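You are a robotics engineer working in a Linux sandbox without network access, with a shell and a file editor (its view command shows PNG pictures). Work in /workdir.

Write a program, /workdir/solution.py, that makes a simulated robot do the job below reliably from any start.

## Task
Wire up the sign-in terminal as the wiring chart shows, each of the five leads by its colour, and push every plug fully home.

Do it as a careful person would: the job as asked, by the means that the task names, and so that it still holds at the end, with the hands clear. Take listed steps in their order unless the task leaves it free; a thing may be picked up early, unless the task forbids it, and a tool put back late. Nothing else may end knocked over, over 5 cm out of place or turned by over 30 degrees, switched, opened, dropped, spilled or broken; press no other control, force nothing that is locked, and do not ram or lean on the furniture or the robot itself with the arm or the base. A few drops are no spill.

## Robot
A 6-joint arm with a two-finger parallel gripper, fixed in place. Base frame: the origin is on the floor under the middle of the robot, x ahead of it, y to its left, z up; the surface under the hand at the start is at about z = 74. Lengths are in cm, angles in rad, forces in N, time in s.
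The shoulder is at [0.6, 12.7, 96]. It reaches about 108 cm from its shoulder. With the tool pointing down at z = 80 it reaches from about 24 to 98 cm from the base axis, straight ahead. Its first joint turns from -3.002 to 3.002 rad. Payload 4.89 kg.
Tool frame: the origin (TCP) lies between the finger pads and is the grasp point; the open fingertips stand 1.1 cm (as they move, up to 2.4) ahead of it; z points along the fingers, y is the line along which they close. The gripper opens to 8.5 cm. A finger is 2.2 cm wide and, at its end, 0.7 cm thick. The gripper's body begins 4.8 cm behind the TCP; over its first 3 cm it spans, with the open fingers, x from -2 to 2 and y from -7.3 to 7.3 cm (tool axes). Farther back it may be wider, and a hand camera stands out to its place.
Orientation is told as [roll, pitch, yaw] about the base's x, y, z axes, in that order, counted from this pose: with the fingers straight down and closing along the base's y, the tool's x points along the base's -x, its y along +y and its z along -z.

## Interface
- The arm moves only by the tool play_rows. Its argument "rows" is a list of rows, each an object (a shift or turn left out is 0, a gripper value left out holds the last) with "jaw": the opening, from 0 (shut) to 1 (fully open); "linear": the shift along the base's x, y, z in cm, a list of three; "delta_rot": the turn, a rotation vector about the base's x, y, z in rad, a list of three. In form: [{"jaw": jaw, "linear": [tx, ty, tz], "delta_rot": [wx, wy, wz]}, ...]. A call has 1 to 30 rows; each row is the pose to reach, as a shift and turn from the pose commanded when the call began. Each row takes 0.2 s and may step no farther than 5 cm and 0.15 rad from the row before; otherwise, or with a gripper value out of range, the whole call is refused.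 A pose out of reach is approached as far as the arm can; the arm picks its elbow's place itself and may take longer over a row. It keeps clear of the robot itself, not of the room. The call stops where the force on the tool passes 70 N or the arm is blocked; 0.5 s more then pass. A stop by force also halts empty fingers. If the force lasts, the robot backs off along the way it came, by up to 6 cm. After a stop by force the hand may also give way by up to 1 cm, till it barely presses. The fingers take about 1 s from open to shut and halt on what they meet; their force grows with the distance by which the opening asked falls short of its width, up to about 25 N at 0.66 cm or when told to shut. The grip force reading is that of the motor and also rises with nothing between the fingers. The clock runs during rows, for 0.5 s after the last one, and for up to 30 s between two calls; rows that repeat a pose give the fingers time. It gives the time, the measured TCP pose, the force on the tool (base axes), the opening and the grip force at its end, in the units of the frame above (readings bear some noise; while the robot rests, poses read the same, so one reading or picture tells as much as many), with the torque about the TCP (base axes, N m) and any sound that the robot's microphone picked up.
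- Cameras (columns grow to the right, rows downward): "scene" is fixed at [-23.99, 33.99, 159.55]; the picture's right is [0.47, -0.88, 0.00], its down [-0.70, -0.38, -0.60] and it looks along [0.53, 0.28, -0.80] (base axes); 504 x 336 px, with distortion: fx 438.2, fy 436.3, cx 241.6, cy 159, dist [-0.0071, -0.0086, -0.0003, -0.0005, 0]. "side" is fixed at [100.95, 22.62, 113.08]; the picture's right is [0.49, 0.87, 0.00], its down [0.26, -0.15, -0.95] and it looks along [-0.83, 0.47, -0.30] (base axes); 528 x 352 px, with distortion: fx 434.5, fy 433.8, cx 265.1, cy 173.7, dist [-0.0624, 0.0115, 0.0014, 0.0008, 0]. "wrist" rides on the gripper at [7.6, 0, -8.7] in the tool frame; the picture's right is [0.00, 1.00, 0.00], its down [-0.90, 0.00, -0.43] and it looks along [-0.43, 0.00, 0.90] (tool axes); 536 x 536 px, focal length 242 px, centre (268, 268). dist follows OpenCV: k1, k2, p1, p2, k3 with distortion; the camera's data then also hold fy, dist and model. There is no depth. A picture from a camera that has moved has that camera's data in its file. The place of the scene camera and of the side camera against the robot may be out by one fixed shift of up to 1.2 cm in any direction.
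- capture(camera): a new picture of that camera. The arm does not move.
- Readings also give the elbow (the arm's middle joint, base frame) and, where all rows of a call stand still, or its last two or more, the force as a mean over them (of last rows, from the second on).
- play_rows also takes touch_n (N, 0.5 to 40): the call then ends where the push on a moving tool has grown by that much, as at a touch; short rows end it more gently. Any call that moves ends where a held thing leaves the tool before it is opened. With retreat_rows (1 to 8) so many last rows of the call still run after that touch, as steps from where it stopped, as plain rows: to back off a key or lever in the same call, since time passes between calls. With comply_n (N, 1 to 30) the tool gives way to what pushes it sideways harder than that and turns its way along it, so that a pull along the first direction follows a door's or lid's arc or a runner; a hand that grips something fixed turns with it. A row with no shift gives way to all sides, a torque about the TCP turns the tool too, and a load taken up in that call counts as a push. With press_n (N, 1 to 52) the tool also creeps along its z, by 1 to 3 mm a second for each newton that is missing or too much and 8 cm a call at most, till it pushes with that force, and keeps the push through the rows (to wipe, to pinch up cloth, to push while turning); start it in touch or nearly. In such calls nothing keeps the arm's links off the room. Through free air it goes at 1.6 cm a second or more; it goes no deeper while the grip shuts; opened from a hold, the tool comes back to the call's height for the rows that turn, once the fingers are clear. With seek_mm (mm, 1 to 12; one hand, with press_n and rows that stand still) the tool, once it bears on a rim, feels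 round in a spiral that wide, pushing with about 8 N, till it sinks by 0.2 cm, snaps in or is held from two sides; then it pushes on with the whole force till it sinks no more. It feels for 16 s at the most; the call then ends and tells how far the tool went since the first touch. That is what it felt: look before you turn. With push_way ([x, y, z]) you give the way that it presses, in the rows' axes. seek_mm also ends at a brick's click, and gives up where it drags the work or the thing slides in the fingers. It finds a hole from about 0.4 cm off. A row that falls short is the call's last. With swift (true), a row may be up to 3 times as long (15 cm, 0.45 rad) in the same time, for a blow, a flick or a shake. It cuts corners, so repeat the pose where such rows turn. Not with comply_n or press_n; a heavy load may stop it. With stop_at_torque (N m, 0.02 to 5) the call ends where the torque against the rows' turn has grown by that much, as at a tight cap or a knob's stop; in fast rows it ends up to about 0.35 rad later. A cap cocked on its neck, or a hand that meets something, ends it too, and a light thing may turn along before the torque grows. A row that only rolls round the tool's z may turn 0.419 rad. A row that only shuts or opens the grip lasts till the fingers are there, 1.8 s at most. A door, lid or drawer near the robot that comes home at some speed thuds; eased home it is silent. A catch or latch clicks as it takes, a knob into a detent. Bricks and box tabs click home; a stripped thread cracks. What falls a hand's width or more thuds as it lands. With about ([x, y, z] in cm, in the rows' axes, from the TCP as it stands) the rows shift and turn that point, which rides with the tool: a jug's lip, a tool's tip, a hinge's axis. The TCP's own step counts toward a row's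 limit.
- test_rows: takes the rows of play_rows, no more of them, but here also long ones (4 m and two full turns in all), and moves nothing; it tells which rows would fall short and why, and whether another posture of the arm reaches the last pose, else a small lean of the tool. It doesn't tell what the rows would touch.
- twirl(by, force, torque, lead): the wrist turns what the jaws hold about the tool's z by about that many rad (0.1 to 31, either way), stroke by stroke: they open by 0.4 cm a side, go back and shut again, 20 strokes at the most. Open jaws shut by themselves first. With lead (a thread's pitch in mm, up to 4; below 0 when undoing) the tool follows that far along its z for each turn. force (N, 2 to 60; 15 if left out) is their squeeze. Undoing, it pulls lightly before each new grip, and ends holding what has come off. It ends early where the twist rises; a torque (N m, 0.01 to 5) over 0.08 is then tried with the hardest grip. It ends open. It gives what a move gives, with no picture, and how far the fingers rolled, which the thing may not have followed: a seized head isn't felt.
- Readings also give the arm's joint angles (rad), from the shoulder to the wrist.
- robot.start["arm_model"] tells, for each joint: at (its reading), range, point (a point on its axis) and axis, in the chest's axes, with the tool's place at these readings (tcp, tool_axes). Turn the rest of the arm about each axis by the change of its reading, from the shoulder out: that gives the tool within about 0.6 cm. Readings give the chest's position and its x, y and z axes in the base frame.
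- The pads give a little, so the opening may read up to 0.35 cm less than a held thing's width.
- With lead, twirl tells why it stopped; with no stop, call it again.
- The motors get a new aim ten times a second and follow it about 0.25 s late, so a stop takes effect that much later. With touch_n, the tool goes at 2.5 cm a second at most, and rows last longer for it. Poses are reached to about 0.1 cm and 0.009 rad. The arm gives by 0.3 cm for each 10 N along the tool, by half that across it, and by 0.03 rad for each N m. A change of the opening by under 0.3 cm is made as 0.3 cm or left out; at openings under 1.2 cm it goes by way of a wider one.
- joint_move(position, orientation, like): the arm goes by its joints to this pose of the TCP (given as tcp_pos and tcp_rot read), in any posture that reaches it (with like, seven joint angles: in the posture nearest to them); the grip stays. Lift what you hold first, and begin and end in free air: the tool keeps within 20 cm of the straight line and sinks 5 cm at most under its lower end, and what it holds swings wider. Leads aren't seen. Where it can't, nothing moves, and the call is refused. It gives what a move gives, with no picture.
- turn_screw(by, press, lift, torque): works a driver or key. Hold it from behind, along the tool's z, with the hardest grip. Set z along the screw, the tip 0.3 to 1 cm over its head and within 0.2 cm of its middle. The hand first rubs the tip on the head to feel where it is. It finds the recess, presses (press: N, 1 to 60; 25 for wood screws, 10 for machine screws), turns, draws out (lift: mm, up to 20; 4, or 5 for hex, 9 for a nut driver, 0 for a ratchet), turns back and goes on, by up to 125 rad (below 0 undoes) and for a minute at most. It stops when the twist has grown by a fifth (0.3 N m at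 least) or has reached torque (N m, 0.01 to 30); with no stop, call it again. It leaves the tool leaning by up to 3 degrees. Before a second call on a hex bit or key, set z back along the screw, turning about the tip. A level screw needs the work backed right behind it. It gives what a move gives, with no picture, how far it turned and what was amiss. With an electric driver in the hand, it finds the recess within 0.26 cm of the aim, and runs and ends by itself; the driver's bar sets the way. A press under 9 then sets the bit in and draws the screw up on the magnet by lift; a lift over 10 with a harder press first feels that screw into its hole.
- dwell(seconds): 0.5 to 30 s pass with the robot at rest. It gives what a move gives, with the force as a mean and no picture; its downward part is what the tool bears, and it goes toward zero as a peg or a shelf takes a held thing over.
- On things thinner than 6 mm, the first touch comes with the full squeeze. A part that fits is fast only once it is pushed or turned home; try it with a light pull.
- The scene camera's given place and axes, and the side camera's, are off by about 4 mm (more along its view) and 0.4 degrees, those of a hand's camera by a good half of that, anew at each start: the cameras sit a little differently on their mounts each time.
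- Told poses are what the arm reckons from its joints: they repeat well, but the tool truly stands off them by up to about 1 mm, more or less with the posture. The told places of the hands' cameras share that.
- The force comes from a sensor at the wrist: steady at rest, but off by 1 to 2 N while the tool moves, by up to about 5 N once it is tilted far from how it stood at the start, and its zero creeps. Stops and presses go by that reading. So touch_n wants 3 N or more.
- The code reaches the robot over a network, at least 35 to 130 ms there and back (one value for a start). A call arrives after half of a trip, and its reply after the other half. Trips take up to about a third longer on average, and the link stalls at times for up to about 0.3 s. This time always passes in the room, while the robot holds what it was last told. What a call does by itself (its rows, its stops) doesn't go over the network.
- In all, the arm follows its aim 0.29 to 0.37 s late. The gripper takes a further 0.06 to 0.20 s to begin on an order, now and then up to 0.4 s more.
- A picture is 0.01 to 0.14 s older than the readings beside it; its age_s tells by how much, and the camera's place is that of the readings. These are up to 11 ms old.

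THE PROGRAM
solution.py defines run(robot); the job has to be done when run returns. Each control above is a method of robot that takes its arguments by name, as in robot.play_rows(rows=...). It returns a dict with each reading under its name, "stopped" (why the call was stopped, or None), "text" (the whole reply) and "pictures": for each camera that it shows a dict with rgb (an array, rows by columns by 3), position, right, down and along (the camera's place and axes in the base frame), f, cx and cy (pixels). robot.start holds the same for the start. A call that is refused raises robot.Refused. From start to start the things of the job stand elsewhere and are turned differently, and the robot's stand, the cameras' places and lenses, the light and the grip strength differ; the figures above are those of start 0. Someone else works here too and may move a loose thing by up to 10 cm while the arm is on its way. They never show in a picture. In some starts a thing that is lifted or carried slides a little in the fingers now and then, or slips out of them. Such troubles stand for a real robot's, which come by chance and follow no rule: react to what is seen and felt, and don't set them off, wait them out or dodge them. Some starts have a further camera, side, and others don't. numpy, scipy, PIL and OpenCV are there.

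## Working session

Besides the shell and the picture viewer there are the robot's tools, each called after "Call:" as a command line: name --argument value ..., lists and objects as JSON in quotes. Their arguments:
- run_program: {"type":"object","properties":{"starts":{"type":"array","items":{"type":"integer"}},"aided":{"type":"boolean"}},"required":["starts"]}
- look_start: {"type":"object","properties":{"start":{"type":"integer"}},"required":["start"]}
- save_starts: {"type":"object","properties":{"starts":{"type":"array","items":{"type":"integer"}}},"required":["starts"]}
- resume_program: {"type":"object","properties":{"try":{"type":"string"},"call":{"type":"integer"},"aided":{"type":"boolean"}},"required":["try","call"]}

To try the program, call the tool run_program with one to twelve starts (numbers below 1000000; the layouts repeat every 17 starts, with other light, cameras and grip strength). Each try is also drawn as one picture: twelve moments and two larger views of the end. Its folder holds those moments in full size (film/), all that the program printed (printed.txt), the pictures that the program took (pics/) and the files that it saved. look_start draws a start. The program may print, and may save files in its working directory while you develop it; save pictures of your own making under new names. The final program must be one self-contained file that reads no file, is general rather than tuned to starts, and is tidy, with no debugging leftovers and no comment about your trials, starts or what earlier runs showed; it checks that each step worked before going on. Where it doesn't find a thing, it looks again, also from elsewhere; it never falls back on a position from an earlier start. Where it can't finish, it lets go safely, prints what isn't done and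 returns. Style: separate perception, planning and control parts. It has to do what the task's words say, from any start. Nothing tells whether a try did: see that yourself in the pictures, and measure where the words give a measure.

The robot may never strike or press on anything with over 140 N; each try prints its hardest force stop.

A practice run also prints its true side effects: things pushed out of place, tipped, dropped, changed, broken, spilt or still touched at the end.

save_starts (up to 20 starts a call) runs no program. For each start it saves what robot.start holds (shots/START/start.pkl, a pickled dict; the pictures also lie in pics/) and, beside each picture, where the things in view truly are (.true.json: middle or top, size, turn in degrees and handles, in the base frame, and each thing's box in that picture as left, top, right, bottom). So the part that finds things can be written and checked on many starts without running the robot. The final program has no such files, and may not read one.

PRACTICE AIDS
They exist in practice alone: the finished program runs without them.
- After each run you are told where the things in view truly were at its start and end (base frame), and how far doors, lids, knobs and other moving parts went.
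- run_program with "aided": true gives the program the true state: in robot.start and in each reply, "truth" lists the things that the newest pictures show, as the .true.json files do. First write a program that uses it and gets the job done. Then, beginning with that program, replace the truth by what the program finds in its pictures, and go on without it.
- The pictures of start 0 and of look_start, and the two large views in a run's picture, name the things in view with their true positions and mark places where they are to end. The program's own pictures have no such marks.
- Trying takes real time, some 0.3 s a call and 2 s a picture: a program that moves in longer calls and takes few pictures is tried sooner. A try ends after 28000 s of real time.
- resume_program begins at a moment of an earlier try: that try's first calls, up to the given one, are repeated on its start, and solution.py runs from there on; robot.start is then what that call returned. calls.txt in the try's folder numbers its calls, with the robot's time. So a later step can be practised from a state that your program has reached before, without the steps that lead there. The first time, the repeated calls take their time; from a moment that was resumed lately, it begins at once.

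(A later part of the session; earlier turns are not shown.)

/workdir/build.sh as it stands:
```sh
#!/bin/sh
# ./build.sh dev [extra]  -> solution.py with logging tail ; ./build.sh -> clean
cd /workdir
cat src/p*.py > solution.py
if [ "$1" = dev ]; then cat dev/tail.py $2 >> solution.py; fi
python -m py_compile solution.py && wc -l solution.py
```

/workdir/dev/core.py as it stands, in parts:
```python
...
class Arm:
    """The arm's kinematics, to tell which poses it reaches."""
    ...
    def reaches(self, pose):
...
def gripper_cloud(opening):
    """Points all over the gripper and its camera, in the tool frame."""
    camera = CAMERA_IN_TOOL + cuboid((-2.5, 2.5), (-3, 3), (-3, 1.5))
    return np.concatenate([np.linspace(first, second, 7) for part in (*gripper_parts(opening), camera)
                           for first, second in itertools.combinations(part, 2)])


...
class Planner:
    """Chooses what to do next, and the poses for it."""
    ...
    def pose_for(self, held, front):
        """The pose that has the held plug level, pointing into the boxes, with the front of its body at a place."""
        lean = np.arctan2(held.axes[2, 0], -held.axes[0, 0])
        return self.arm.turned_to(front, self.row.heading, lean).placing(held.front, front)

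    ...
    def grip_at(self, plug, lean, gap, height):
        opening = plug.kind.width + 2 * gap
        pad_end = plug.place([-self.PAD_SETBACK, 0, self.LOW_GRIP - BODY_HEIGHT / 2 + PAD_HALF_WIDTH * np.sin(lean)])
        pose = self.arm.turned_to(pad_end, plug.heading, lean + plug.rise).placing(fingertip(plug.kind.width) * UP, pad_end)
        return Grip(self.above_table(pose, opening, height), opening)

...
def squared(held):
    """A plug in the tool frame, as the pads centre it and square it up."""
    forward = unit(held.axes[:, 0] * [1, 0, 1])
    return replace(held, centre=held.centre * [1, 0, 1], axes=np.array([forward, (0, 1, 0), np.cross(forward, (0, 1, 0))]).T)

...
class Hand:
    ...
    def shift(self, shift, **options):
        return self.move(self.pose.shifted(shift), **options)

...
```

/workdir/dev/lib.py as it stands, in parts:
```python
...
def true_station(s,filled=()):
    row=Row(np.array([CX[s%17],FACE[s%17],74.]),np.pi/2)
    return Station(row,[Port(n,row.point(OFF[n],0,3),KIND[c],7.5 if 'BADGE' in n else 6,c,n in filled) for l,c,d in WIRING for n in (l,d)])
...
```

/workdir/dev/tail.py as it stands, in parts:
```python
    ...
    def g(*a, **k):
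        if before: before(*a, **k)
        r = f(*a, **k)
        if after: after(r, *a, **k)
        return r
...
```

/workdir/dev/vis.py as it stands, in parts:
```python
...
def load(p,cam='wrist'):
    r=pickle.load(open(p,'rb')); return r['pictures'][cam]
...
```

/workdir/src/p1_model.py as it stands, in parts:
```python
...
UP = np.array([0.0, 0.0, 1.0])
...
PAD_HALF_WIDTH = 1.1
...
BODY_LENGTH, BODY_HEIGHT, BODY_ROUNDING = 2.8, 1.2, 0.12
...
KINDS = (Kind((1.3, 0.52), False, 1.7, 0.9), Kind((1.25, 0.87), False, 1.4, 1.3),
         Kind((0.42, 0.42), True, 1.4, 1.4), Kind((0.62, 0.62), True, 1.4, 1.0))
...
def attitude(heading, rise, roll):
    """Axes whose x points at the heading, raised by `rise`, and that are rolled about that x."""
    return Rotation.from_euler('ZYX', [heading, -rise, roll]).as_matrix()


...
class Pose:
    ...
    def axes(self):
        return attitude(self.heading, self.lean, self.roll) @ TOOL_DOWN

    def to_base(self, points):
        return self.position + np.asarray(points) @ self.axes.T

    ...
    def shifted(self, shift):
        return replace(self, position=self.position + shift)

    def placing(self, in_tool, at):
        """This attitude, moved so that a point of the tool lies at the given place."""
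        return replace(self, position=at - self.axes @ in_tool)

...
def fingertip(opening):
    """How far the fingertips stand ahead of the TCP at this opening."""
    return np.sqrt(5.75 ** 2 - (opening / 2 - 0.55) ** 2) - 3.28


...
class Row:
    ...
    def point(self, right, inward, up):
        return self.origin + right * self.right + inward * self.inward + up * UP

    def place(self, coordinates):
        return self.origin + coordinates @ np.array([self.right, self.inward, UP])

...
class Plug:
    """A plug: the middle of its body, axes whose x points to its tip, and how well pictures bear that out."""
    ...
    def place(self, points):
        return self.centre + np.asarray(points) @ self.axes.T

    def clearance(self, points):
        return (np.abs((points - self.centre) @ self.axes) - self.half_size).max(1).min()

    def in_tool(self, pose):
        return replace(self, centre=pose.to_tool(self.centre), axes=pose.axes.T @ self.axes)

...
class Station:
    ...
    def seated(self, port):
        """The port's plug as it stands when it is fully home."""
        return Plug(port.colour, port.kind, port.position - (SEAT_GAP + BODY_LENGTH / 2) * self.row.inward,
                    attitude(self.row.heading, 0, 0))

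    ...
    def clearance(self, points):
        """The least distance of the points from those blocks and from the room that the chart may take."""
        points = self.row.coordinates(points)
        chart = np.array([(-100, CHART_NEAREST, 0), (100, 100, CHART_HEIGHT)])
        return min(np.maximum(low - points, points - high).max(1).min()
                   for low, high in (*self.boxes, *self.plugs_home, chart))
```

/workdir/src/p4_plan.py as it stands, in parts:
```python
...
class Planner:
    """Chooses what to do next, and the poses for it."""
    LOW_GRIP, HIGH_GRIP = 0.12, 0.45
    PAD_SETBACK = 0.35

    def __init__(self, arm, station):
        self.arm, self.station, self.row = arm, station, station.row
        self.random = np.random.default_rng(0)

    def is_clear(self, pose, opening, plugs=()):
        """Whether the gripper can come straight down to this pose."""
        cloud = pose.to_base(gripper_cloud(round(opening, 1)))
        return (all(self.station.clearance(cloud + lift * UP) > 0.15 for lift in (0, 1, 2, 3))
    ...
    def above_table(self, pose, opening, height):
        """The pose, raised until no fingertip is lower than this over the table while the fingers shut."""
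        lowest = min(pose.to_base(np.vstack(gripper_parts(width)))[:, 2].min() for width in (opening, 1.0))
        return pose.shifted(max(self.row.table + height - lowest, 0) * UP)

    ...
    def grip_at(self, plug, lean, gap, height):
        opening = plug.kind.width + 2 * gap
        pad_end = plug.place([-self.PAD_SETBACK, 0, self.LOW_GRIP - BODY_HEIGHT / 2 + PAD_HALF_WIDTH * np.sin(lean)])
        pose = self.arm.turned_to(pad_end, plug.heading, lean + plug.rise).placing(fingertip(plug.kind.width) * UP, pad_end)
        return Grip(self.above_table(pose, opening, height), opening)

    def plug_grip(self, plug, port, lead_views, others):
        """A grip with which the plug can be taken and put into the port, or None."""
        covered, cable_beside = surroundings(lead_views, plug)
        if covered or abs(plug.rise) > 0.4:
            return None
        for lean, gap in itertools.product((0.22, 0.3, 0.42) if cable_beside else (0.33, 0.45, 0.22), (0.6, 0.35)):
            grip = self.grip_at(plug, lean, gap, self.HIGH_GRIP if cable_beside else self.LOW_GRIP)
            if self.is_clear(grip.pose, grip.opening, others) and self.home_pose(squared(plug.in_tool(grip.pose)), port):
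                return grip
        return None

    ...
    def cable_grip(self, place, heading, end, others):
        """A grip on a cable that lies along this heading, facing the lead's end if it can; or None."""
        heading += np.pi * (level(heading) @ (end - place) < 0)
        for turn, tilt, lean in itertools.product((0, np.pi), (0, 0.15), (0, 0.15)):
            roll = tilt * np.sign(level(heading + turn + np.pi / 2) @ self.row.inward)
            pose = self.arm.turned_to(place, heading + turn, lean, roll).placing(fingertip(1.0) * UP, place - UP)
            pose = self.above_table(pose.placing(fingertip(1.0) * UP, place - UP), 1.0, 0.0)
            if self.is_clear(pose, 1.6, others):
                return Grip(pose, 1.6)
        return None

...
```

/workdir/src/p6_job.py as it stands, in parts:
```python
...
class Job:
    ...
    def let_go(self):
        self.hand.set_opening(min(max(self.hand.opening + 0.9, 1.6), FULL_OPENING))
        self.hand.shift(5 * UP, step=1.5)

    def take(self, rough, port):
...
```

```bash
cd /workdir && cat > dev/t1.py <<'E'
from lib import *
for s in (9,7,16):
    st0=pickle.load(open(f'/workdir/shots/{s}/start.pkl','rb')); arm=Arm(st0); st=true_station(s); row=st.row; P=Planner(arm,st)
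    for port in (st.ports[-1],st.ports[1]):
      out=[]
      for lean in (.1,.15,.22,.33,.45,.55,.65,.75):
        plug=Plug('black',KINDS[3],row.point(0,-15,.6),attitude(0,0,0)); g=P.grip_at(plug,lean,.6,.12); held=squared(plug.in_tool(g.pose))
        pose=P.pose_for(held,st.seated(port).front)
        r=[]
        for m in (0,.15,.3,.45):
            Arm.JOINT_MARGIN=m; r.append(int(arm.reaches(pose) and arm.reaches(pose.shifted(5*UP))))
        Arm.JOINT_MARGIN=.15
        out.append((lean,sum(r),round(float(st.clearance(pose.to_base(gripper_cloud(2.2)))),2)))
      print(s,port.name,out)
E
cd dev; python t1.py
```

```text
9 POWER PACK [(0.1, 0, 0.64), (0.15, 0, 0.77), (0.22, 0, 0.78), (0.33, 0, 0.82), (0.45, 0, 0.87), (0.55, 2, 0.92), (0.65, 3, 0.99), (0.75, 4, 1.06)]
9 BADGE PRINTER [(0.1, 4, 0.24), (0.15, 4, 0.44), (0.22, 4, 0.73), (0.33, 4, 0.82), (0.45, 4, 0.87), (0.55, 4, 0.92), (0.65, 4, 0.99), (0.75, 4, 1.06)]
7 POWER PACK [(0.1, 0, 0.64), (0.15, 0, 0.77), (0.22, 0, 0.78), (0.33, 0, 0.82), (0.45, 2, 0.87), (0.55, 3, 0.92), (0.65, 4, 0.99), (0.75, 4, 1.06)]
7 BADGE PRINTER [(0.1, 4, 0.24), (0.15, 4, 0.44), (0.22, 4, 0.73), (0.33, 4, 0.82), (0.45, 4, 0.87), (0.55, 4, 0.92), (0.65, 4, 0.99), (0.75, 4, 1.06)]
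16 POWER PACK [(0.1, 0, 0.64), (0.15, 0, 0.77), (0.22, 0, 0.78), (0.33, 0, 0.82), (0.45, 2, 0.87), (0.55, 4, 0.92), (0.65, 4, 0.99), (0.75, 4, 1.06)]
16 BADGE PRINTER [(0.1, 4, 0.24), (0.15, 4, 0.44), (0.22, 4, 0.73), (0.33, 4, 0.82), (0.45, 4, 0.87), (0.55, 4, 0.92), (0.65, 4, 0.99), (0.75, 4, 1.06)]
```

```bash
cd /workdir && python - <<'E'
s=open('/workdir/src/p4_plan.py').read()
s=s.replace("    PAD_SETBACK = 0.35\n","    PAD_SETBACK = 0.7\n")
s=s.replace('''        pad_end = plug.place([-self.PAD_SETBACK, 0, self.LOW_GRIP - BODY_HEIGHT / 2 + PAD_HALF_WIDTH * np.sin(lean)])
''','''        pad_end = plug.place([BODY_LENGTH / 2 - self.PAD_SETBACK - PAD_HALF_WIDTH * np.cos(lean), 0,
                              self.LOW_GRIP - BODY_HEIGHT / 2 + PAD_HALF_WIDTH * np.sin(lean)])
''')
s=s.replace("(0.33, 0.45, 0.22), (0.6, 0.35))","(0.33, 0.22, 0.45, 0.55, 0.62), (0.6, 0.35))")
s=s.replace("self.above_table(pose.placing(fingertip(1.0) * UP, place - UP), 1.0, 0.0)","self.above_table(pose, 1.0, 0.0)")
open('/workdir/src/p4_plan.py','w').write(s)
s=open('/workdir/src/p6_job.py').read()
s=s.replace("        self.hand.shift(5 * UP, step=1.5)\n","        self.hand.shift(-5 * self.hand.pose.axes[:, 2], step=1.5)\n")
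open('/workdir/src/p6_job.py','w').write(s)
E
./build.sh dev
```

```text
1412 solution.py
```

Call:
run_program --starts '[0,9]' --aided true

```text
start 0: the program ran to its end; ended at 2420 s after 1394 calls; force stops 0; side effects: none; picture: runs/009_start0/film.png
truly, at the start (base frame, cm): blue lead middle [12.9, 71.0, 74.3]; blue plug middle [33.2, 63.8, 74.6], turned -115.0 degrees; blue plug middle [-8.6, 74.2, 74.6], turned 77.0 degrees; red lead middle [37.7, 58.5, 74.2]; red plug middle [16.1, 53.3, 74.6], turned 104.0 degrees; red plug middle [59.1, 64.1, 74.6], turned -69.0 degrees; green lead middle [23.4, 71.6, 74.4]; green plug middle [45.5, 72.3, 74.6], turned -89.0 degrees; green plug middle [3.2, 63.9, 74.7], turned 132.0 degrees; yellow lead middle [28.5, 61.6, 74.2]; yellow plug middle [6.2, 60.0, 74.6], turned 94.0 degrees; yellow plug middle [50.8, 63.7, 74.6], turned -83.0 degrees; black lead middle [25.7, 67.7, 74.2]; black plug middle [47.7, 67.1, 74.6], turned -91.0 degrees; black plug middle [3.5, 68.2, 74.6], turned 87.0 degrees; blue tray middle [69.0, 7.0, 75.7], turned -90.0 degrees
truly, at the end (base frame, cm): blue lead middle [5.9, 64.8, 75.4]; blue plug middle [16.4, 75.5, 77.1], turned 0.0 degrees; blue plug middle [-5.4, 75.5, 77.0], turned 2.0 degrees; red lead middle [14.5, 64.2, 75.3]; red plug middle [6.5, 75.5, 77.0], turned -2.0 degrees; red plug middle [21.3, 75.5, 77.1], turned 1.0 degrees; green lead middle [33.2, 65.0, 75.2]; green plug middle [44.3, 75.8, 77.0], turned 0.0 degrees; green plug middle [26.0, 75.8, 77.0], turned 0.0 degrees; yellow lead middle [69.2, 50.6, 74.3]; yellow plug middle [71.6, 61.4, 74.6], turned -93.0 degrees; yellow plug middle [83.9, 44.3, 74.6], turned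 -39.0 degrees; black lead middle [62.8, 58.0, 75.2]; black plug middle [61.3, 75.2, 77.0], turned 180.0 degrees; black plug middle [53.7, 54.0, 74.9], turned -75.0 degrees; wiring chart middle [22.5, 97.0, 88.7], turned 3.0 degrees
Not done (too many attempts). Ports without their plug: NET, NETWORK BOX, POWER

start 9: the program ran to its end; ended at 2189 s after 1335 calls; force stops 0; side effects: none; picture: runs/009_start9/film.png
truly, at the start (base frame, cm): blue lead middle [31.5, 58.3, 74.2]; blue plug middle [53.5, 54.9, 74.6], turned -99.0 degrees; blue plug middle [9.6, 61.6, 74.6], turned 81.0 degrees; red lead middle [36.3, 47.3, 74.2]; red plug middle [14.3, 49.9, 74.6], turned 83.0 degrees; red plug middle [58.3, 44.7, 74.6], turned -97.0 degrees; green lead middle [39.9, 61.0, 74.5]; green plug middle [61.8, 64.1, 74.6], turned -87.0 degrees; green plug middle [18.2, 60.9, 74.8], turned 76.0 degrees; yellow lead middle [57.0, 49.0, 74.2]; yellow plug middle [34.6, 50.1, 74.6], turned 87.0 degrees; yellow plug middle [79.3, 47.9, 74.6], turned -93.0 degrees; black lead middle [47.3, 59.8, 74.2]; black plug middle [69.2, 56.5, 74.6], turned -99.0 degrees; black plug middle [25.8, 64.6, 74.6], turned 76.0 degrees; wiring chart middle [50.3, 87.4, 88.7], turned 2.0 degrees
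truly, at the end (base frame, cm): blue lead middle [25.9, 55.4, 75.8]; blue plug middle [36.5, 65.5, 77.1], turned 1.0 degrees; blue plug middle [14.5, 65.5, 77.0], turned -1.0 degrees; red lead middle [33.0, 54.3, 75.3]; red plug middle [26.4, 65.5, 77.0], turned -4.0 degrees; red plug middle [41.3, 65.5, 77.0], turned 2.0 degrees; green lead middle [65.9, 45.9, 74.6]; green plug middle [57.2, 54.5, 74.7], turned 95.0 degrees; green plug middle [51.9, 43.2, 74.9], turned 66.0 degrees; yellow lead middle [59.4, 41.5, 74.4]; yellow plug middle [39.1, 43.7, 74.6], turned 63.0 degrees; yellow plug middle [72.8, 54.0, 74.7], turned 0.0 degrees; black lead middle [36.9, 49.7, 74.9]; black plug middle [39.8, 45.1, 74.6], turned -118.0 degrees; black plug middle [45.9, 50.4, 74.9], turned -34.0 degrees; wiring chart middle [50.3, 87.4, 88.7], turned 2.0 degrees
Not done (too many attempts). Ports without their plug: NET, NETWORK BOX, CHIME, DOOR CHIME, POWER PACK
```

```bash
cd /workdir && ls && ls runs && wc -l src/*.py dev/*.py && wc runs/009_start0/log.txt runs/009_start9/log.txt
```

```text
__pycache__
build.sh
dev
pics
runs
shots
solution.py
src
start0
v
002_start5
003_start0
004_start0
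004_start1
004_start2
004_start3
004_start4
004_start5
004_start6
004_start7
004_start8
005_start10
005_start11
005_start12
005_start13
005_start14
005_start15
005_start16
005_start9
006_start0
006_start8
007_start0
008_start0
008_start12
008_start16
008_start7
008_start9
009_start0
009_start9
    16 src/p0_head.py
   258 src/p1_model.py
   370 src/p2_survey.py
   183 src/p3_leads.py
   212 src/p4_plan.py
    62 src/p5_control.py
   236 src/p6_job.py
    43 dev/ba.py
    33 dev/base.py
  1336 dev/core.py
    36 dev/fing.py
    27 dev/geo.py
    47 dev/lib.py
    14 dev/t1.py
    12 dev/t2.py
    12 dev/t3.py
    17 dev/t4.py
    14 dev/t5.py
    75 dev/tail.py
    25 dev/vis.py
  3028 total
  408  5639 33272 runs/009_start0/log.txt
  383  5344 31841 runs/009_start9/log.txt
  791 10983 65113 total
```

```bash
cd /workdir && cat src/p0_head.py src/p1_model.py src/p5_control.py src/p6_job.py
```

```text
"""Wire up the sign-in terminal as its wiring chart shows.

The hand camera is calibrated on the scene, the chart and the labels are read and the ports are measured. Then, plug
by plug: look over the table, pick a plug that lies free (or pull one free), check how it sits in the fingers and push
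it home. At the end every port is inspected. Lengths are in cm, angles in rad, forces in N, all in the base frame.
"""
import itertools
from dataclasses import dataclass, field, replace
from functools import cached_property, lru_cache

import cv2
import numpy as np
from scipy.ndimage import map_coordinates
from scipy.optimize import least_squares, linear_sum_assignment
from scipy.spatial.transform import Rotation


# ======================================================================================================================
# Models of the robot and of the equipment
# ======================================================================================================================

UP = np.array([0.0, 0.0, 1.0])
TOOL_DOWN = np.diag([-1.0, 1.0, -1.0])
CAMERA_IN_TOOL = np.array([7.6, 0.0, -8.7])
CAMERA_TILT = 0.445
FULL_OPENING = 8.5
PAD_HALF_WIDTH = 1.1
PAD_THICKNESS = 0.75
ROUGH_TABLE_HEIGHT = 74.0

TERMINAL_TITLE = 'SIGN-IN TERMINAL'
TERMINAL_LABELS = ('PRINTER', 'READER', 'CHIME', 'NET', 'POWER')
DEVICE_NAMES = ('BADGE PRINTER', 'CARD READER', 'DOOR CHIME', 'NETWORK BOX', 'POWER PACK')
HUES = {'red': 2, 'yellow': 50, 'green': 130, 'blue': 217}
COLOURS = (*HUES, 'black')
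TERMINAL_HEIGHT = 6.0
TERMINAL_HALF_WIDTH = 12.5
TITLE_SETBACK = 2.0
BOX_HALF_WIDTH, BOX_DEPTH = 5.4, 12.0
CHART_NEAREST, CHART_HEIGHT = 9.0, 32.0
PORT_HEIGHT = 3.0
LABEL_HEIGHT = 4.9
BODY_LENGTH, BODY_HEIGHT, BODY_ROUNDING = 2.8, 1.2, 0.12
BOOT_LENGTH = 1.0
SEAT_GAP = 0.1
CABLE_RADIUS = 0.2
CABLE_LENGTH = 40.0


@dataclass(frozen=True)
class Kind:
    """A kind of connector: the size of its socket, the width of the plug's body and the length of its tip."""
    socket: tuple
    is_round: bool
    width: float
    tip: float


KINDS = (Kind((1.3, 0.52), False, 1.7, 0.9), Kind((1.25, 0.87), False, 1.4, 1.3),
         Kind((0.42, 0.42), True, 1.4, 1.4), Kind((0.62, 0.62), True, 1.4, 1.0))


class JobError(Exception):
    """The job cannot go on."""


def unit(vector):
    return vector / np.linalg.norm(vector, axis=-1, keepdims=True)


def level(heading):
    """The horizontal unit vector at this heading."""
    return np.array([np.cos(heading), np.sin(heading), 0.0])


def nearest_turn(angle, reference):
    """The angle plus the whole turns that bring it nearest to the reference."""
    return reference + (angle - reference + np.pi) % (2 * np.pi) - np.pi


def attitude(heading, rise, roll):
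    """Axes whose x points at the heading, raised by `rise`, and that are rolled about that x."""
    return Rotation.from_euler('ZYX', [heading, -rise, roll]).as_matrix()


def cuboid(xs, ys, zs):
    return np.array(list(itertools.product(xs, ys, zs)), float)


@dataclass(frozen=True)
class Pose:
    """A pose of the tool. The hand camera looks along the heading; with a lean the fingers point that way too."""
    position: np.ndarray
    heading: float
    lean: float = 0.0
    roll: float = 0.0

    @cached_property
    def axes(self):
        return attitude(self.heading, self.lean, self.roll) @ TOOL_DOWN

    def to_base(self, points):
        return self.position + np.asarray(points) @ self.axes.T

    def to_tool(self, points):
        return (np.asarray(points) - self.position) @ self.axes

    @classmethod
    def of(cls, reading):
        """The measured pose. The first and the last joint tell which turn of the heading it is."""
        roll, pitch, yaw = reading['tcp_rot']
        joints = reading['joint angles']
        return cls(np.array(reading['tcp_pos']), nearest_turn(yaw, joints[0] - joints[-1]), -pitch, roll)

    def shifted(self, shift):
        return replace(self, position=self.position + shift)

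    def placing(self, in_tool, at):
        """This attitude, moved so that a point of the tool lies at the given place."""
        return replace(self, position=at - self.axes @ in_tool)

    def towards(self, other, share):
        return Pose(*(a + (b - a) * share for a, b in zip((self.position, self.heading, self.lean, self.roll),
                                                          (other.position, other.heading, other.lean, other.roll))))


def fingertip(opening):
    """How far the fingertips stand ahead of the TCP at this opening."""
    return np.sqrt(5.75 ** 2 - (opening / 2 - 0.55) ** 2) - 3.28


def gripper_parts(opening):
    """The corners of convex parts that enclose the gripper, in the tool frame."""
    half, tip = opening / 2, fingertip(opening)
    swing = 0.8 * (1 - opening / FULL_OPENING)
    knuckle = (3.06 + 3.15 * np.cos(swing) + 0.38 * np.sin(swing), -8.35 + 3.15 * np.sin(swing))
    finger = [cuboid((-PAD_HALF_WIDTH, PAD_HALF_WIDTH), (half, half + PAD_THICKNESS), (tip - 3.8, tip)),
              cuboid((-0.9, 0.9), (half, half + 1.45), (tip - 3.8, tip - 1.0)),
              np.vstack([cuboid((-1.4, 1.4), (half, half + 1.6), (tip - 3.6,)),
                         cuboid((-1.4, 1.4), (half, half + 3.2), (tip - 4.7, tip - 5.7))]),
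              np.vstack([cuboid((-2, 2), (half + 0.1, half + 1.45), (tip - 3.8, tip - 5)),
                         cuboid((-2, 2), (0.6, 2), (-7.75,))]),
              np.vstack([cuboid((-1.2, 1.2), (half + 1.9, half + 3.2), (tip - 5.1,)),
                         cuboid((-1.2, 1.2), (3, knuckle[0] + 0.7), (knuckle[1] - 0.7, knuckle[1] + 0.3))])]
    return finger + [part * [1, -1, 1] for part in finger] + [cuboid((-3.2, 3.2), (-3.8, 3.8), (-8.5, -6.2))]


@dataclass(frozen=True)
class Row:
    """The line of the box fronts: its middle on the table, and the heading that points into the fronts."""
    origin: np.ndarray
    heading: float

    @property
    def inward(self):
        return level(self.heading)

    @property
    def right(self):
        return level(self.heading - np.pi / 2)

    @property
    def table(self):
        return self.origin[2]

    def point(self, right, inward, up):
        return self.origin + right * self.right + inward * self.inward + up * UP

    def place(self, coordinates):
        return self.origin + coordinates @ np.array([self.right, self.inward, UP])

    def coordinates(self, points):
        return (np.asarray(points) - self.origin) @ np.array([self.right, self.inward, UP]).T


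@dataclass(frozen=True)
class Plug:
    """A plug: the middle of its body, axes whose x points to its tip, and how well pictures bear that out."""
    colour: str
    kind: Kind
    centre: np.ndarray
    axes: np.ndarray
    support: float = 0.0

    @property
    def heading(self):
        return np.arctan2(self.axes[1, 0], self.axes[0, 0])

    @property
    def rise(self):
        return np.arcsin(self.axes[2, 0])

    @property
    def half_size(self):
        return np.array([BODY_LENGTH, self.kind.width, BODY_HEIGHT]) / 2

    @property
    def front(self):
        return self.place([BODY_LENGTH / 2, 0, 0])

    @property
    def tip(self):
        return self.place([BODY_LENGTH / 2 + self.kind.tip, 0, 0])

    @property
    def body(self):
        return self.place(cuboid((-1, 1), (-1, 1), (-1, 1)) * self.half_size)

    @property
    def ends(self):
        """The corners of two convex parts that enclose the tip and the boot."""
        across, high = (np.array([-0.5, 0.5]) * size for size in self.kind.socket)
        return [self.place(cuboid(BODY_LENGTH / 2 + np.array([0, self.kind.tip]), across, high)),
                self.place(cuboid(-BODY_LENGTH / 2 - np.array([0, BOOT_LENGTH]), (-0.3, 0.3), (-0.3, 0.3)))]

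    def place(self, points):
        return self.centre + np.asarray(points) @ self.axes.T

    def clearance(self, points):
        return (np.abs((points - self.centre) @ self.axes) - self.half_size).max(1).min()

    def in_tool(self, pose):
        return replace(self, centre=pose.to_tool(self.centre), axes=pose.axes.T @ self.axes)

    def in_base(self, pose):
        return replace(self, centre=pose.to_base(self.centre), axes=pose.axes @ self.axes)


@dataclass(eq=False)
class Port:
    """A socket, the height of its box, the colour that the chart gives it and whether it has its plug."""
    name: str
    position: np.ndarray
    kind: Kind
    box_height: float
    colour: str
    filled: bool = False


@dataclass(frozen=True)
class Station:
    """The row of boxes with their ports."""
    row: Row
    ports: list

    def seated(self, port):
        """The port's plug as it stands when it is fully home."""
        return Plug(port.colour, port.kind, port.position - (SEAT_GAP + BODY_LENGTH / 2) * self.row.inward,
                    attitude(self.row.heading, 0, 0))

    def open_ports(self, colour):
        """The ports that still want a plug of this colour, from left to right."""
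        return sorted((port for port in self.ports if port.colour == colour and not port.filled),
                      key=lambda port: port.position @ self.row.right)

    @cached_property
    def boxes(self):
        """Blocks that enclose the boxes, each as its lowest and highest row coordinates."""
        return [np.array([(right - BOX_HALF_WIDTH, 0, 0), (right + BOX_HALF_WIDTH, BOX_DEPTH, port.box_height)])
                for port in self.ports for right in self.row.coordinates(port.position)[:1]]

    @property
    def plugs_home(self):
        """Blocks that enclose the plugs in the ports."""
        return [self.row.coordinates(port.position) + np.array([(-port.kind.width, -2 * (BODY_LENGTH + BOOT_LENGTH), -BODY_HEIGHT),
                                                                (port.kind.width, 0, BODY_HEIGHT)]) / 2
                for port in self.ports if port.filled]

    def clearance(self, points):
        """The least distance of the points from those blocks and from the room that the chart may take."""
        points = self.row.coordinates(points)
        chart = np.array([(-100, CHART_NEAREST, 0), (100, 100, CHART_HEIGHT)])
        return min(np.maximum(low - points, points - high).max(1).min()
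                   for low, high in (*self.boxes, *self.plugs_home, chart))

# ======================================================================================================================
# Control
# ======================================================================================================================

class Hand:
    """The gripper with its camera. Every move starts from the measured pose, so that errors do not add up."""
    ROWS_PER_CALL = 20

    def __init__(self, robot):
        self.robot, self.reading = robot, robot.start
        self.mount = np.zeros(6)

    @property
    def pose(self):
        return Pose.of(self.reading)

    @property
    def opening(self):
        return self.reading['gripper_width']

    def move(self, target, step=4.0, turn=0.13, opening=None, **options):
        """Go straight to a pose, by at most `step` and `turn` a row. Tells whether the tool got there."""
        start = self.pose
        swing = np.linalg.norm([target.heading - start.heading, target.lean - start.lean, target.roll - start.roll])
        count = int(max(np.linalg.norm(target.position - start.position) / step, swing / turn)) + 1
        poses = [start.towards(target, min(number / count, 1)) for number in range(1, count + 2)]
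        jaw = {} if opening is None else {'jaw': opening / FULL_OPENING}
        for chunk in np.array_split(poses, len(poses) // self.ROWS_PER_CALL + 1):
            base = self.pose
            rows = [{'linear': (pose.position - base.position).tolist(),
                     'delta_rot': Rotation.from_matrix(pose.axes @ base.axes.T).as_rotvec().tolist(), **jaw}
                    for pose in chunk]
            self.reading = self.robot.play_rows(rows=rows, **options)
            if self.reading['stopped'] or np.linalg.norm(self.pose.position - chunk[-1].position) > 0.7:
                return False
        return abs(self.pose.heading - target.heading) < 0.05

    def shift(self, shift, **options):
        return self.move(self.pose.shifted(shift), **options)

    def feel_towards(self, target, force=4.0):
        """Go slowly to a pose. Tells whether the tool got there without touching anything."""
        return self.move(target, step=0.4, touch_n=force)

    def set_opening(self, opening):
        self.reading = self.robot.play_rows(rows=[{'jaw': opening / FULL_OPENING}] * 3)

    def holds(self, width):
        return abs(self.opening - width) < 0.15

    def press(self, direction, force):
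        """Feel for the socket and push. Tells whether the plug was heard to snap in."""
        self.reading = self.robot.play_rows(rows=[{}] * 5, press_n=force, seek_mm=4, push_way=direction.tolist())
        return self.heard_snap

    @property
    def heard_snap(self):
        return any(line.startswith('heard') and 'snap' in line for line in self.reading['text'].splitlines())

    def look(self):
        return View(self.robot.capture(camera='wrist')['pictures']['wrist'], self.mount, self.pose, self.opening)

# ======================================================================================================================
# The job
# ======================================================================================================================

# Viewpoints: the camera's row coordinates, then the tool's heading off the row's, its lean and its roll.
CHART_VIEWPOINTS = ((5, -15, 24, 0.0, 1.0, 0.0), (-7, -16, 22, -0.1, 1.05, 0.0))
STATION_VIEWPOINTS = ((-22, -16, 27, 0.3, 0.45, 0.0), (-36, -16, 26, -0.1, 0.45, 0.2), (-34, -17, 14, -0.3, 0.6, 0.0),
                      (-20, -17, 14, 0.35, 0.6, -0.25), (-7, -17, 13, -0.3, 0.65, 0.25), (7, -17, 13, 0.3, 0.65, -0.25),
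                      (20, -17, 14, -0.35, 0.6, 0.25), (33, -17, 14, 0.2, 0.6, 0.0), (31, -17, 25, -0.1, 0.45, 0.0),
                      (17, -14, 27, -0.3, 0.3, 0.3), (0, -10, 38, 0.0, -0.15, 0.0))
TABLE_VIEWPOINTS = ((21, -22, 36, 0.0, 0.05, 0.0), (-21, -22, 36, 0.0, 0.05, 0.0))
CLOSE_OFFSETS = ((-7, -10), (7, -10), (0, 0))


class Job:
    """Leads the hand through the work, and checks each step before the next."""
    MOST_TASKS = 60
    SEARCH_HEIGHT, TRAVEL_HEIGHT, CARRY_HEIGHT = 38.0, 11.5, 5.0

    def __init__(self, robot):
        self.robot, self.hand, self.arm = robot, Hand(robot), Arm(robot.start)
        self.row = self.station = self.planner = self.overview = None
        self.setbacks = dict.fromkeys(COLOURS, 0)

    def do(self):
        self.find_row()
        self.survey()
        for _ in range(self.MOST_TASKS):
            if all(port.filled for port in self.station.ports) and self.inspect():
                return
            self.overview = Overview([self.look_at_leads(viewpoint) for viewpoint in TABLE_VIEWPOINTS], self.station)
            task = self.planner.next_task(self.overview, self.setbacks)
            if task.draw_first:
                worked = self.draw_out(task.port.colour, task.plug)
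            else:
                worked = self.connect(task.plug, task.port)
            if task.port.filled:
                self.setbacks[task.port.colour] = 0
            elif not worked or self.setbacks[task.port.colour] % 3 == 2:
                self.setbacks[task.port.colour] += 1
        raise JobError('too many attempts')

    # Looking

    def travel(self, pose, opening=None):
        """Go to a pose by a way that is clear of the boxes and the leads."""
        def raised(low):
            return low.shifted(max(self.row.table + self.TRAVEL_HEIGHT - low.position[2], 0) * UP)

        if raised(self.hand.pose).position[2] > self.hand.pose.position[2] + 1:
            self.hand.move(raised(self.hand.pose), step=3)
        there = self.hand.move(raised(pose), opening=opening)
        return there and (raised(pose).position[2] < pose.position[2] + 0.1 or self.hand.move(pose, step=2))

    def look_from(self, viewpoint):
        *coordinates, turn, lean, roll = viewpoint
        place = self.row.point(*coordinates)
        pose = self.arm.turned_to(place, self.row.heading + turn, lean, roll).placing(CAMERA_IN_TOOL, place)
        self.travel(self.arm.within_reach(pose))
        return self.hand.look()

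    def look_at_leads(self, viewpoint):
        return LeadView(self.look_from(viewpoint), self.station)

    def look_closely(self, place):
        right, inward, _ = self.row.coordinates(place)
        return [self.look_at_leads((right + across, min(inward + ahead, -3), 21, 0, 0.15, 0)) for across, ahead in CLOSE_OFFSETS]

    def find_row(self):
        """Find the terminal from above: over the leads as the fixed camera shows them, then all round."""
        height = ROUGH_TABLE_HEIGHT + self.SEARCH_HEIGHT
        spot = colourful_spot(View(self.robot.start['pictures']['scene']))
        places = [60 * level(azimuth) for azimuth in (0.9, 1.6, 0.2, -0.6, -1.4)]
        self.hand.shift(max(height - self.hand.pose.position[2], 0) * UP, opening=FULL_OPENING)
        for place, turn in itertools.product(([] if spot is None else [spot]) + places, (0, 0.7, -0.7)):
            place = np.array([*place[:2], height])
            self.hand.move(self.arm.within_reach(self.arm.turned_to(place, self.arm.azimuth(place) + turn, 0.3)))
            self.row = find_terminal(self.hand.look())
            if self.row:
                return
        raise JobError('the terminal is not in sight')

    def survey(self):
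        """Calibrate the camera, read the chart and measure the ports; look again from elsewhere while something is missing."""
        self.travel(self.arm.turned_to(self.row.point(0, -10, self.SEARCH_HEIGHT), self.row.heading, 0.3))
        chart_views, views, wiring = [], [], None
        for offset in ((0, 0, 0), (4, -2, 1), (-4, 1, 2), (8, -4, 0)):
            def look_from_all(viewpoints):
                return [self.look_from(np.add(viewpoint, (*offset, 0, 0, 0))) for viewpoint in viewpoints]

            chart_views = chart_views if wiring else look_from_all(CHART_VIEWPOINTS)
            views += look_from_all(STATION_VIEWPOINTS)
            mount = calibrate_mount(chart_views + views[-len(STATION_VIEWPOINTS):])
            if mount is None:
                continue
            self.hand.mount = mount
            chart_views, views = ([view.remounted(mount) for view in group] for group in (chart_views, views))
            wiring = wiring or read_wiring(chart_views, self.row)
            self.station = wiring and find_station(chart_views + views, self.row, wiring)
            if self.station:
                self.row, self.planner = self.station.row, Planner(self.arm, self.station)
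                return
        raise JobError('not all ports were found' if wiring else 'the chart could not be read')

    def inspect(self):
        """Look at every port from above; push home a plug that stands out. Tells whether all were right."""
        ports, all_right = sorted(self.station.ports, key=lambda port: port.position @ self.row.right), True
        for pair in zip(ports[::2], ports[1::2]):
            right = np.mean([self.row.coordinates(port.position)[0] for port in pair])
            lead_view = self.look_at_leads((right, -3, 21, 0, 0.15, 0))
            for port in pair:
                plug = fit_plug([lead_view], self.station.seated(port), SEATED_SPREAD)
                gap = (self.station.seated(port).centre - plug.centre) @ self.row.inward
                if plug.support < 0.6 or gap > 0.2:
                    all_right = False
        return True

    # Handling

    def grasp(self, grip):
        """Come down on a grip from just above it and shut the fingers. Tells whether they came low enough."""
        self.hand.move(grip.pose.shifted(1.5 * UP), step=2)
        self.hand.feel_towards(grip.pose)
        if self.hand.pose.position[2] > grip.pose.position[2] + 0.4:
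            return False
        self.hand.set_opening(0)
        return True

    def let_go(self):
        self.hand.set_opening(min(max(self.hand.opening + 0.9, 1.6), FULL_OPENING))
        self.hand.shift(-5 * self.hand.pose.axes[:, 2], step=1.5)

    def take(self, rough, port):
        """Pick a plug up. Gives it in the tool frame, or None."""
        lead_views = self.look_closely(rough.centre)
        sheet = Sheet.around(rough.centre, self.row.right, -self.row.inward, 12, 12, 0.1)
        plugs = spot_plugs(lead_views, sheet, rough.colour, rough.kind)
        if not plugs:
            return None
        plug = fit_plug(lead_views, min(plugs, key=lambda plug: np.linalg.norm(plug.centre - rough.centre)), LYING_SPREAD)
        others = [other for other in self.overview.plugs if other is not rough]
        grip = plug.support > 0.6 and self.planner.plug_grip(plug, port, lead_views, others)
        if not grip:
            self.draw_out(plug.colour, plug)
            return None
        if not self.travel(grip.pose.shifted(6 * UP), grip.opening):
            return None
        last_look = fit_plug([LeadView(self.hand.look(), self.station)], plug, LYING_SPREAD / 10, reaches=(0.3, 0.2))
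        if last_look.support < 0.5 or np.linalg.norm(last_look.centre - plug.centre) > 0.25 or not self.grasp(grip):
            return None
        if not self.hand.holds(plug.kind.width):
            self.let_go()
            return None
        return squared(plug.in_tool(self.hand.pose))

    def connect(self, rough, port):
        """Take a plug and push it home in its port; lay it down again if that fails. Tells whether it is home."""
        held = self.take(rough, port)
        if held is None:
            return False
        self.hand.shift(self.CARRY_HEIGHT * UP, step=1.5)
        stand_off = port.position - 9 * self.row.inward + (self.CARRY_HEIGHT - PORT_HEIGHT) * UP
        for force in (26, 30, 34):
            if not (self.hand.move(self.planner.pose_for(held, stand_off), step=2, turn=0.1) and self.hand.holds(held.kind.width)):
                break
            held = self.measure_held(held)
            home = self.planner.home_pose(held, port)
            if held.support < 0.5 or home is None:
                break
            port.filled = self.insert(home, held, force)
            if port.filled:
                self.let_go()
                return True
        self.lay_down(held, port)
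        return False

    def measure_held(self, held):
        """How the plug sits in the fingers now."""
        lead_view = LeadView(self.hand.look(), self.station)
        return squared(fit_plug([lead_view], held.in_base(self.hand.pose), HELD_SPREAD).in_tool(self.hand.pose))

    def insert(self, home, held, force):
        """Push the held plug into the port. Tells whether it is home; if not, the plug is drawn back."""
        inward = self.row.inward
        in_front = home.shifted(-(held.kind.tip + 0.8) * inward)
        if not (self.hand.move(in_front.shifted(-inward), step=1.5) and self.hand.move(in_front, step=0.5)):
            return False
        self.hand.feel_towards(home)
        if self.hand.holds(held.kind.width) and self.hand.press(inward, force):
            return True
        self.hand.shift(-3 * inward, step=0.5)
        return False

    def lay_down(self, held, port):
        if self.hand.opening > 0.2:
            pose = self.planner.resting_pose(held, port, self.overview)
            self.hand.move(pose.shifted(2.5 * UP), step=2, turn=0.1)
            self.hand.feel_towards(pose)
        self.let_go()

    def draw_out(self, colour, plug):
        """Draw a plug into the open by its cable. Tells whether the cable was moved."""
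        end = plug.centre if plug else self.planner.lead_end(self.overview, colour)
        if end is None:
            return False
        sheet = replace(self.overview.sheet, corner=self.overview.sheet.corner - (BODY_HEIGHT / 2 - CABLE_RADIUS) * UP)
        plan = self.planner.draw(spot_cable(self.overview.lead_views, sheet, colour), end, colour, self.overview)
        right, inward, _ = self.row.coordinates(plan[0].pose.position if plan else end)
        sheet = Sheet.around(self.row.point(right, inward, CABLE_RADIUS), self.row.right, -self.row.inward, 20, 16, 0.08)
        plan = self.planner.draw(spot_cable(self.look_closely(sheet.points.mean((0, 1))), sheet, colour), end, colour, self.overview)
        if plan is None:
            return False
        grip, goal = plan
        if not (self.travel(grip.pose.shifted(6 * UP), grip.opening) and self.grasp(grip)):
            return False
        moved = (self.hand.holds(2 * CABLE_RADIUS) and self.hand.shift(1.5 * UP, step=1)
                 and self.hand.move(goal.shifted(1.5 * UP), step=1, turn=0.1, touch_n=6))
        self.hand.feel_towards(replace(self.hand.pose, position=np.array([*self.hand.pose.position[:2], goal.position[2] + 0.4])))
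        self.let_go()
        return moved

    def withdraw(self):
        """Leave the hand empty and clear of everything."""
        if self.row:
            self.look_from((0, -25, 30, 0, 0.3, 0))


def run(robot):
    job = Job(robot)
    try:
        job.do()
    except (JobError, robot.Refused) as error:
        ports = [port.name for port in job.station.ports if not port.filled] if job.station else ['all']
        print(f'Not done ({error}). Ports without their plug: {", ".join(ports)}')
    job.withdraw()
```

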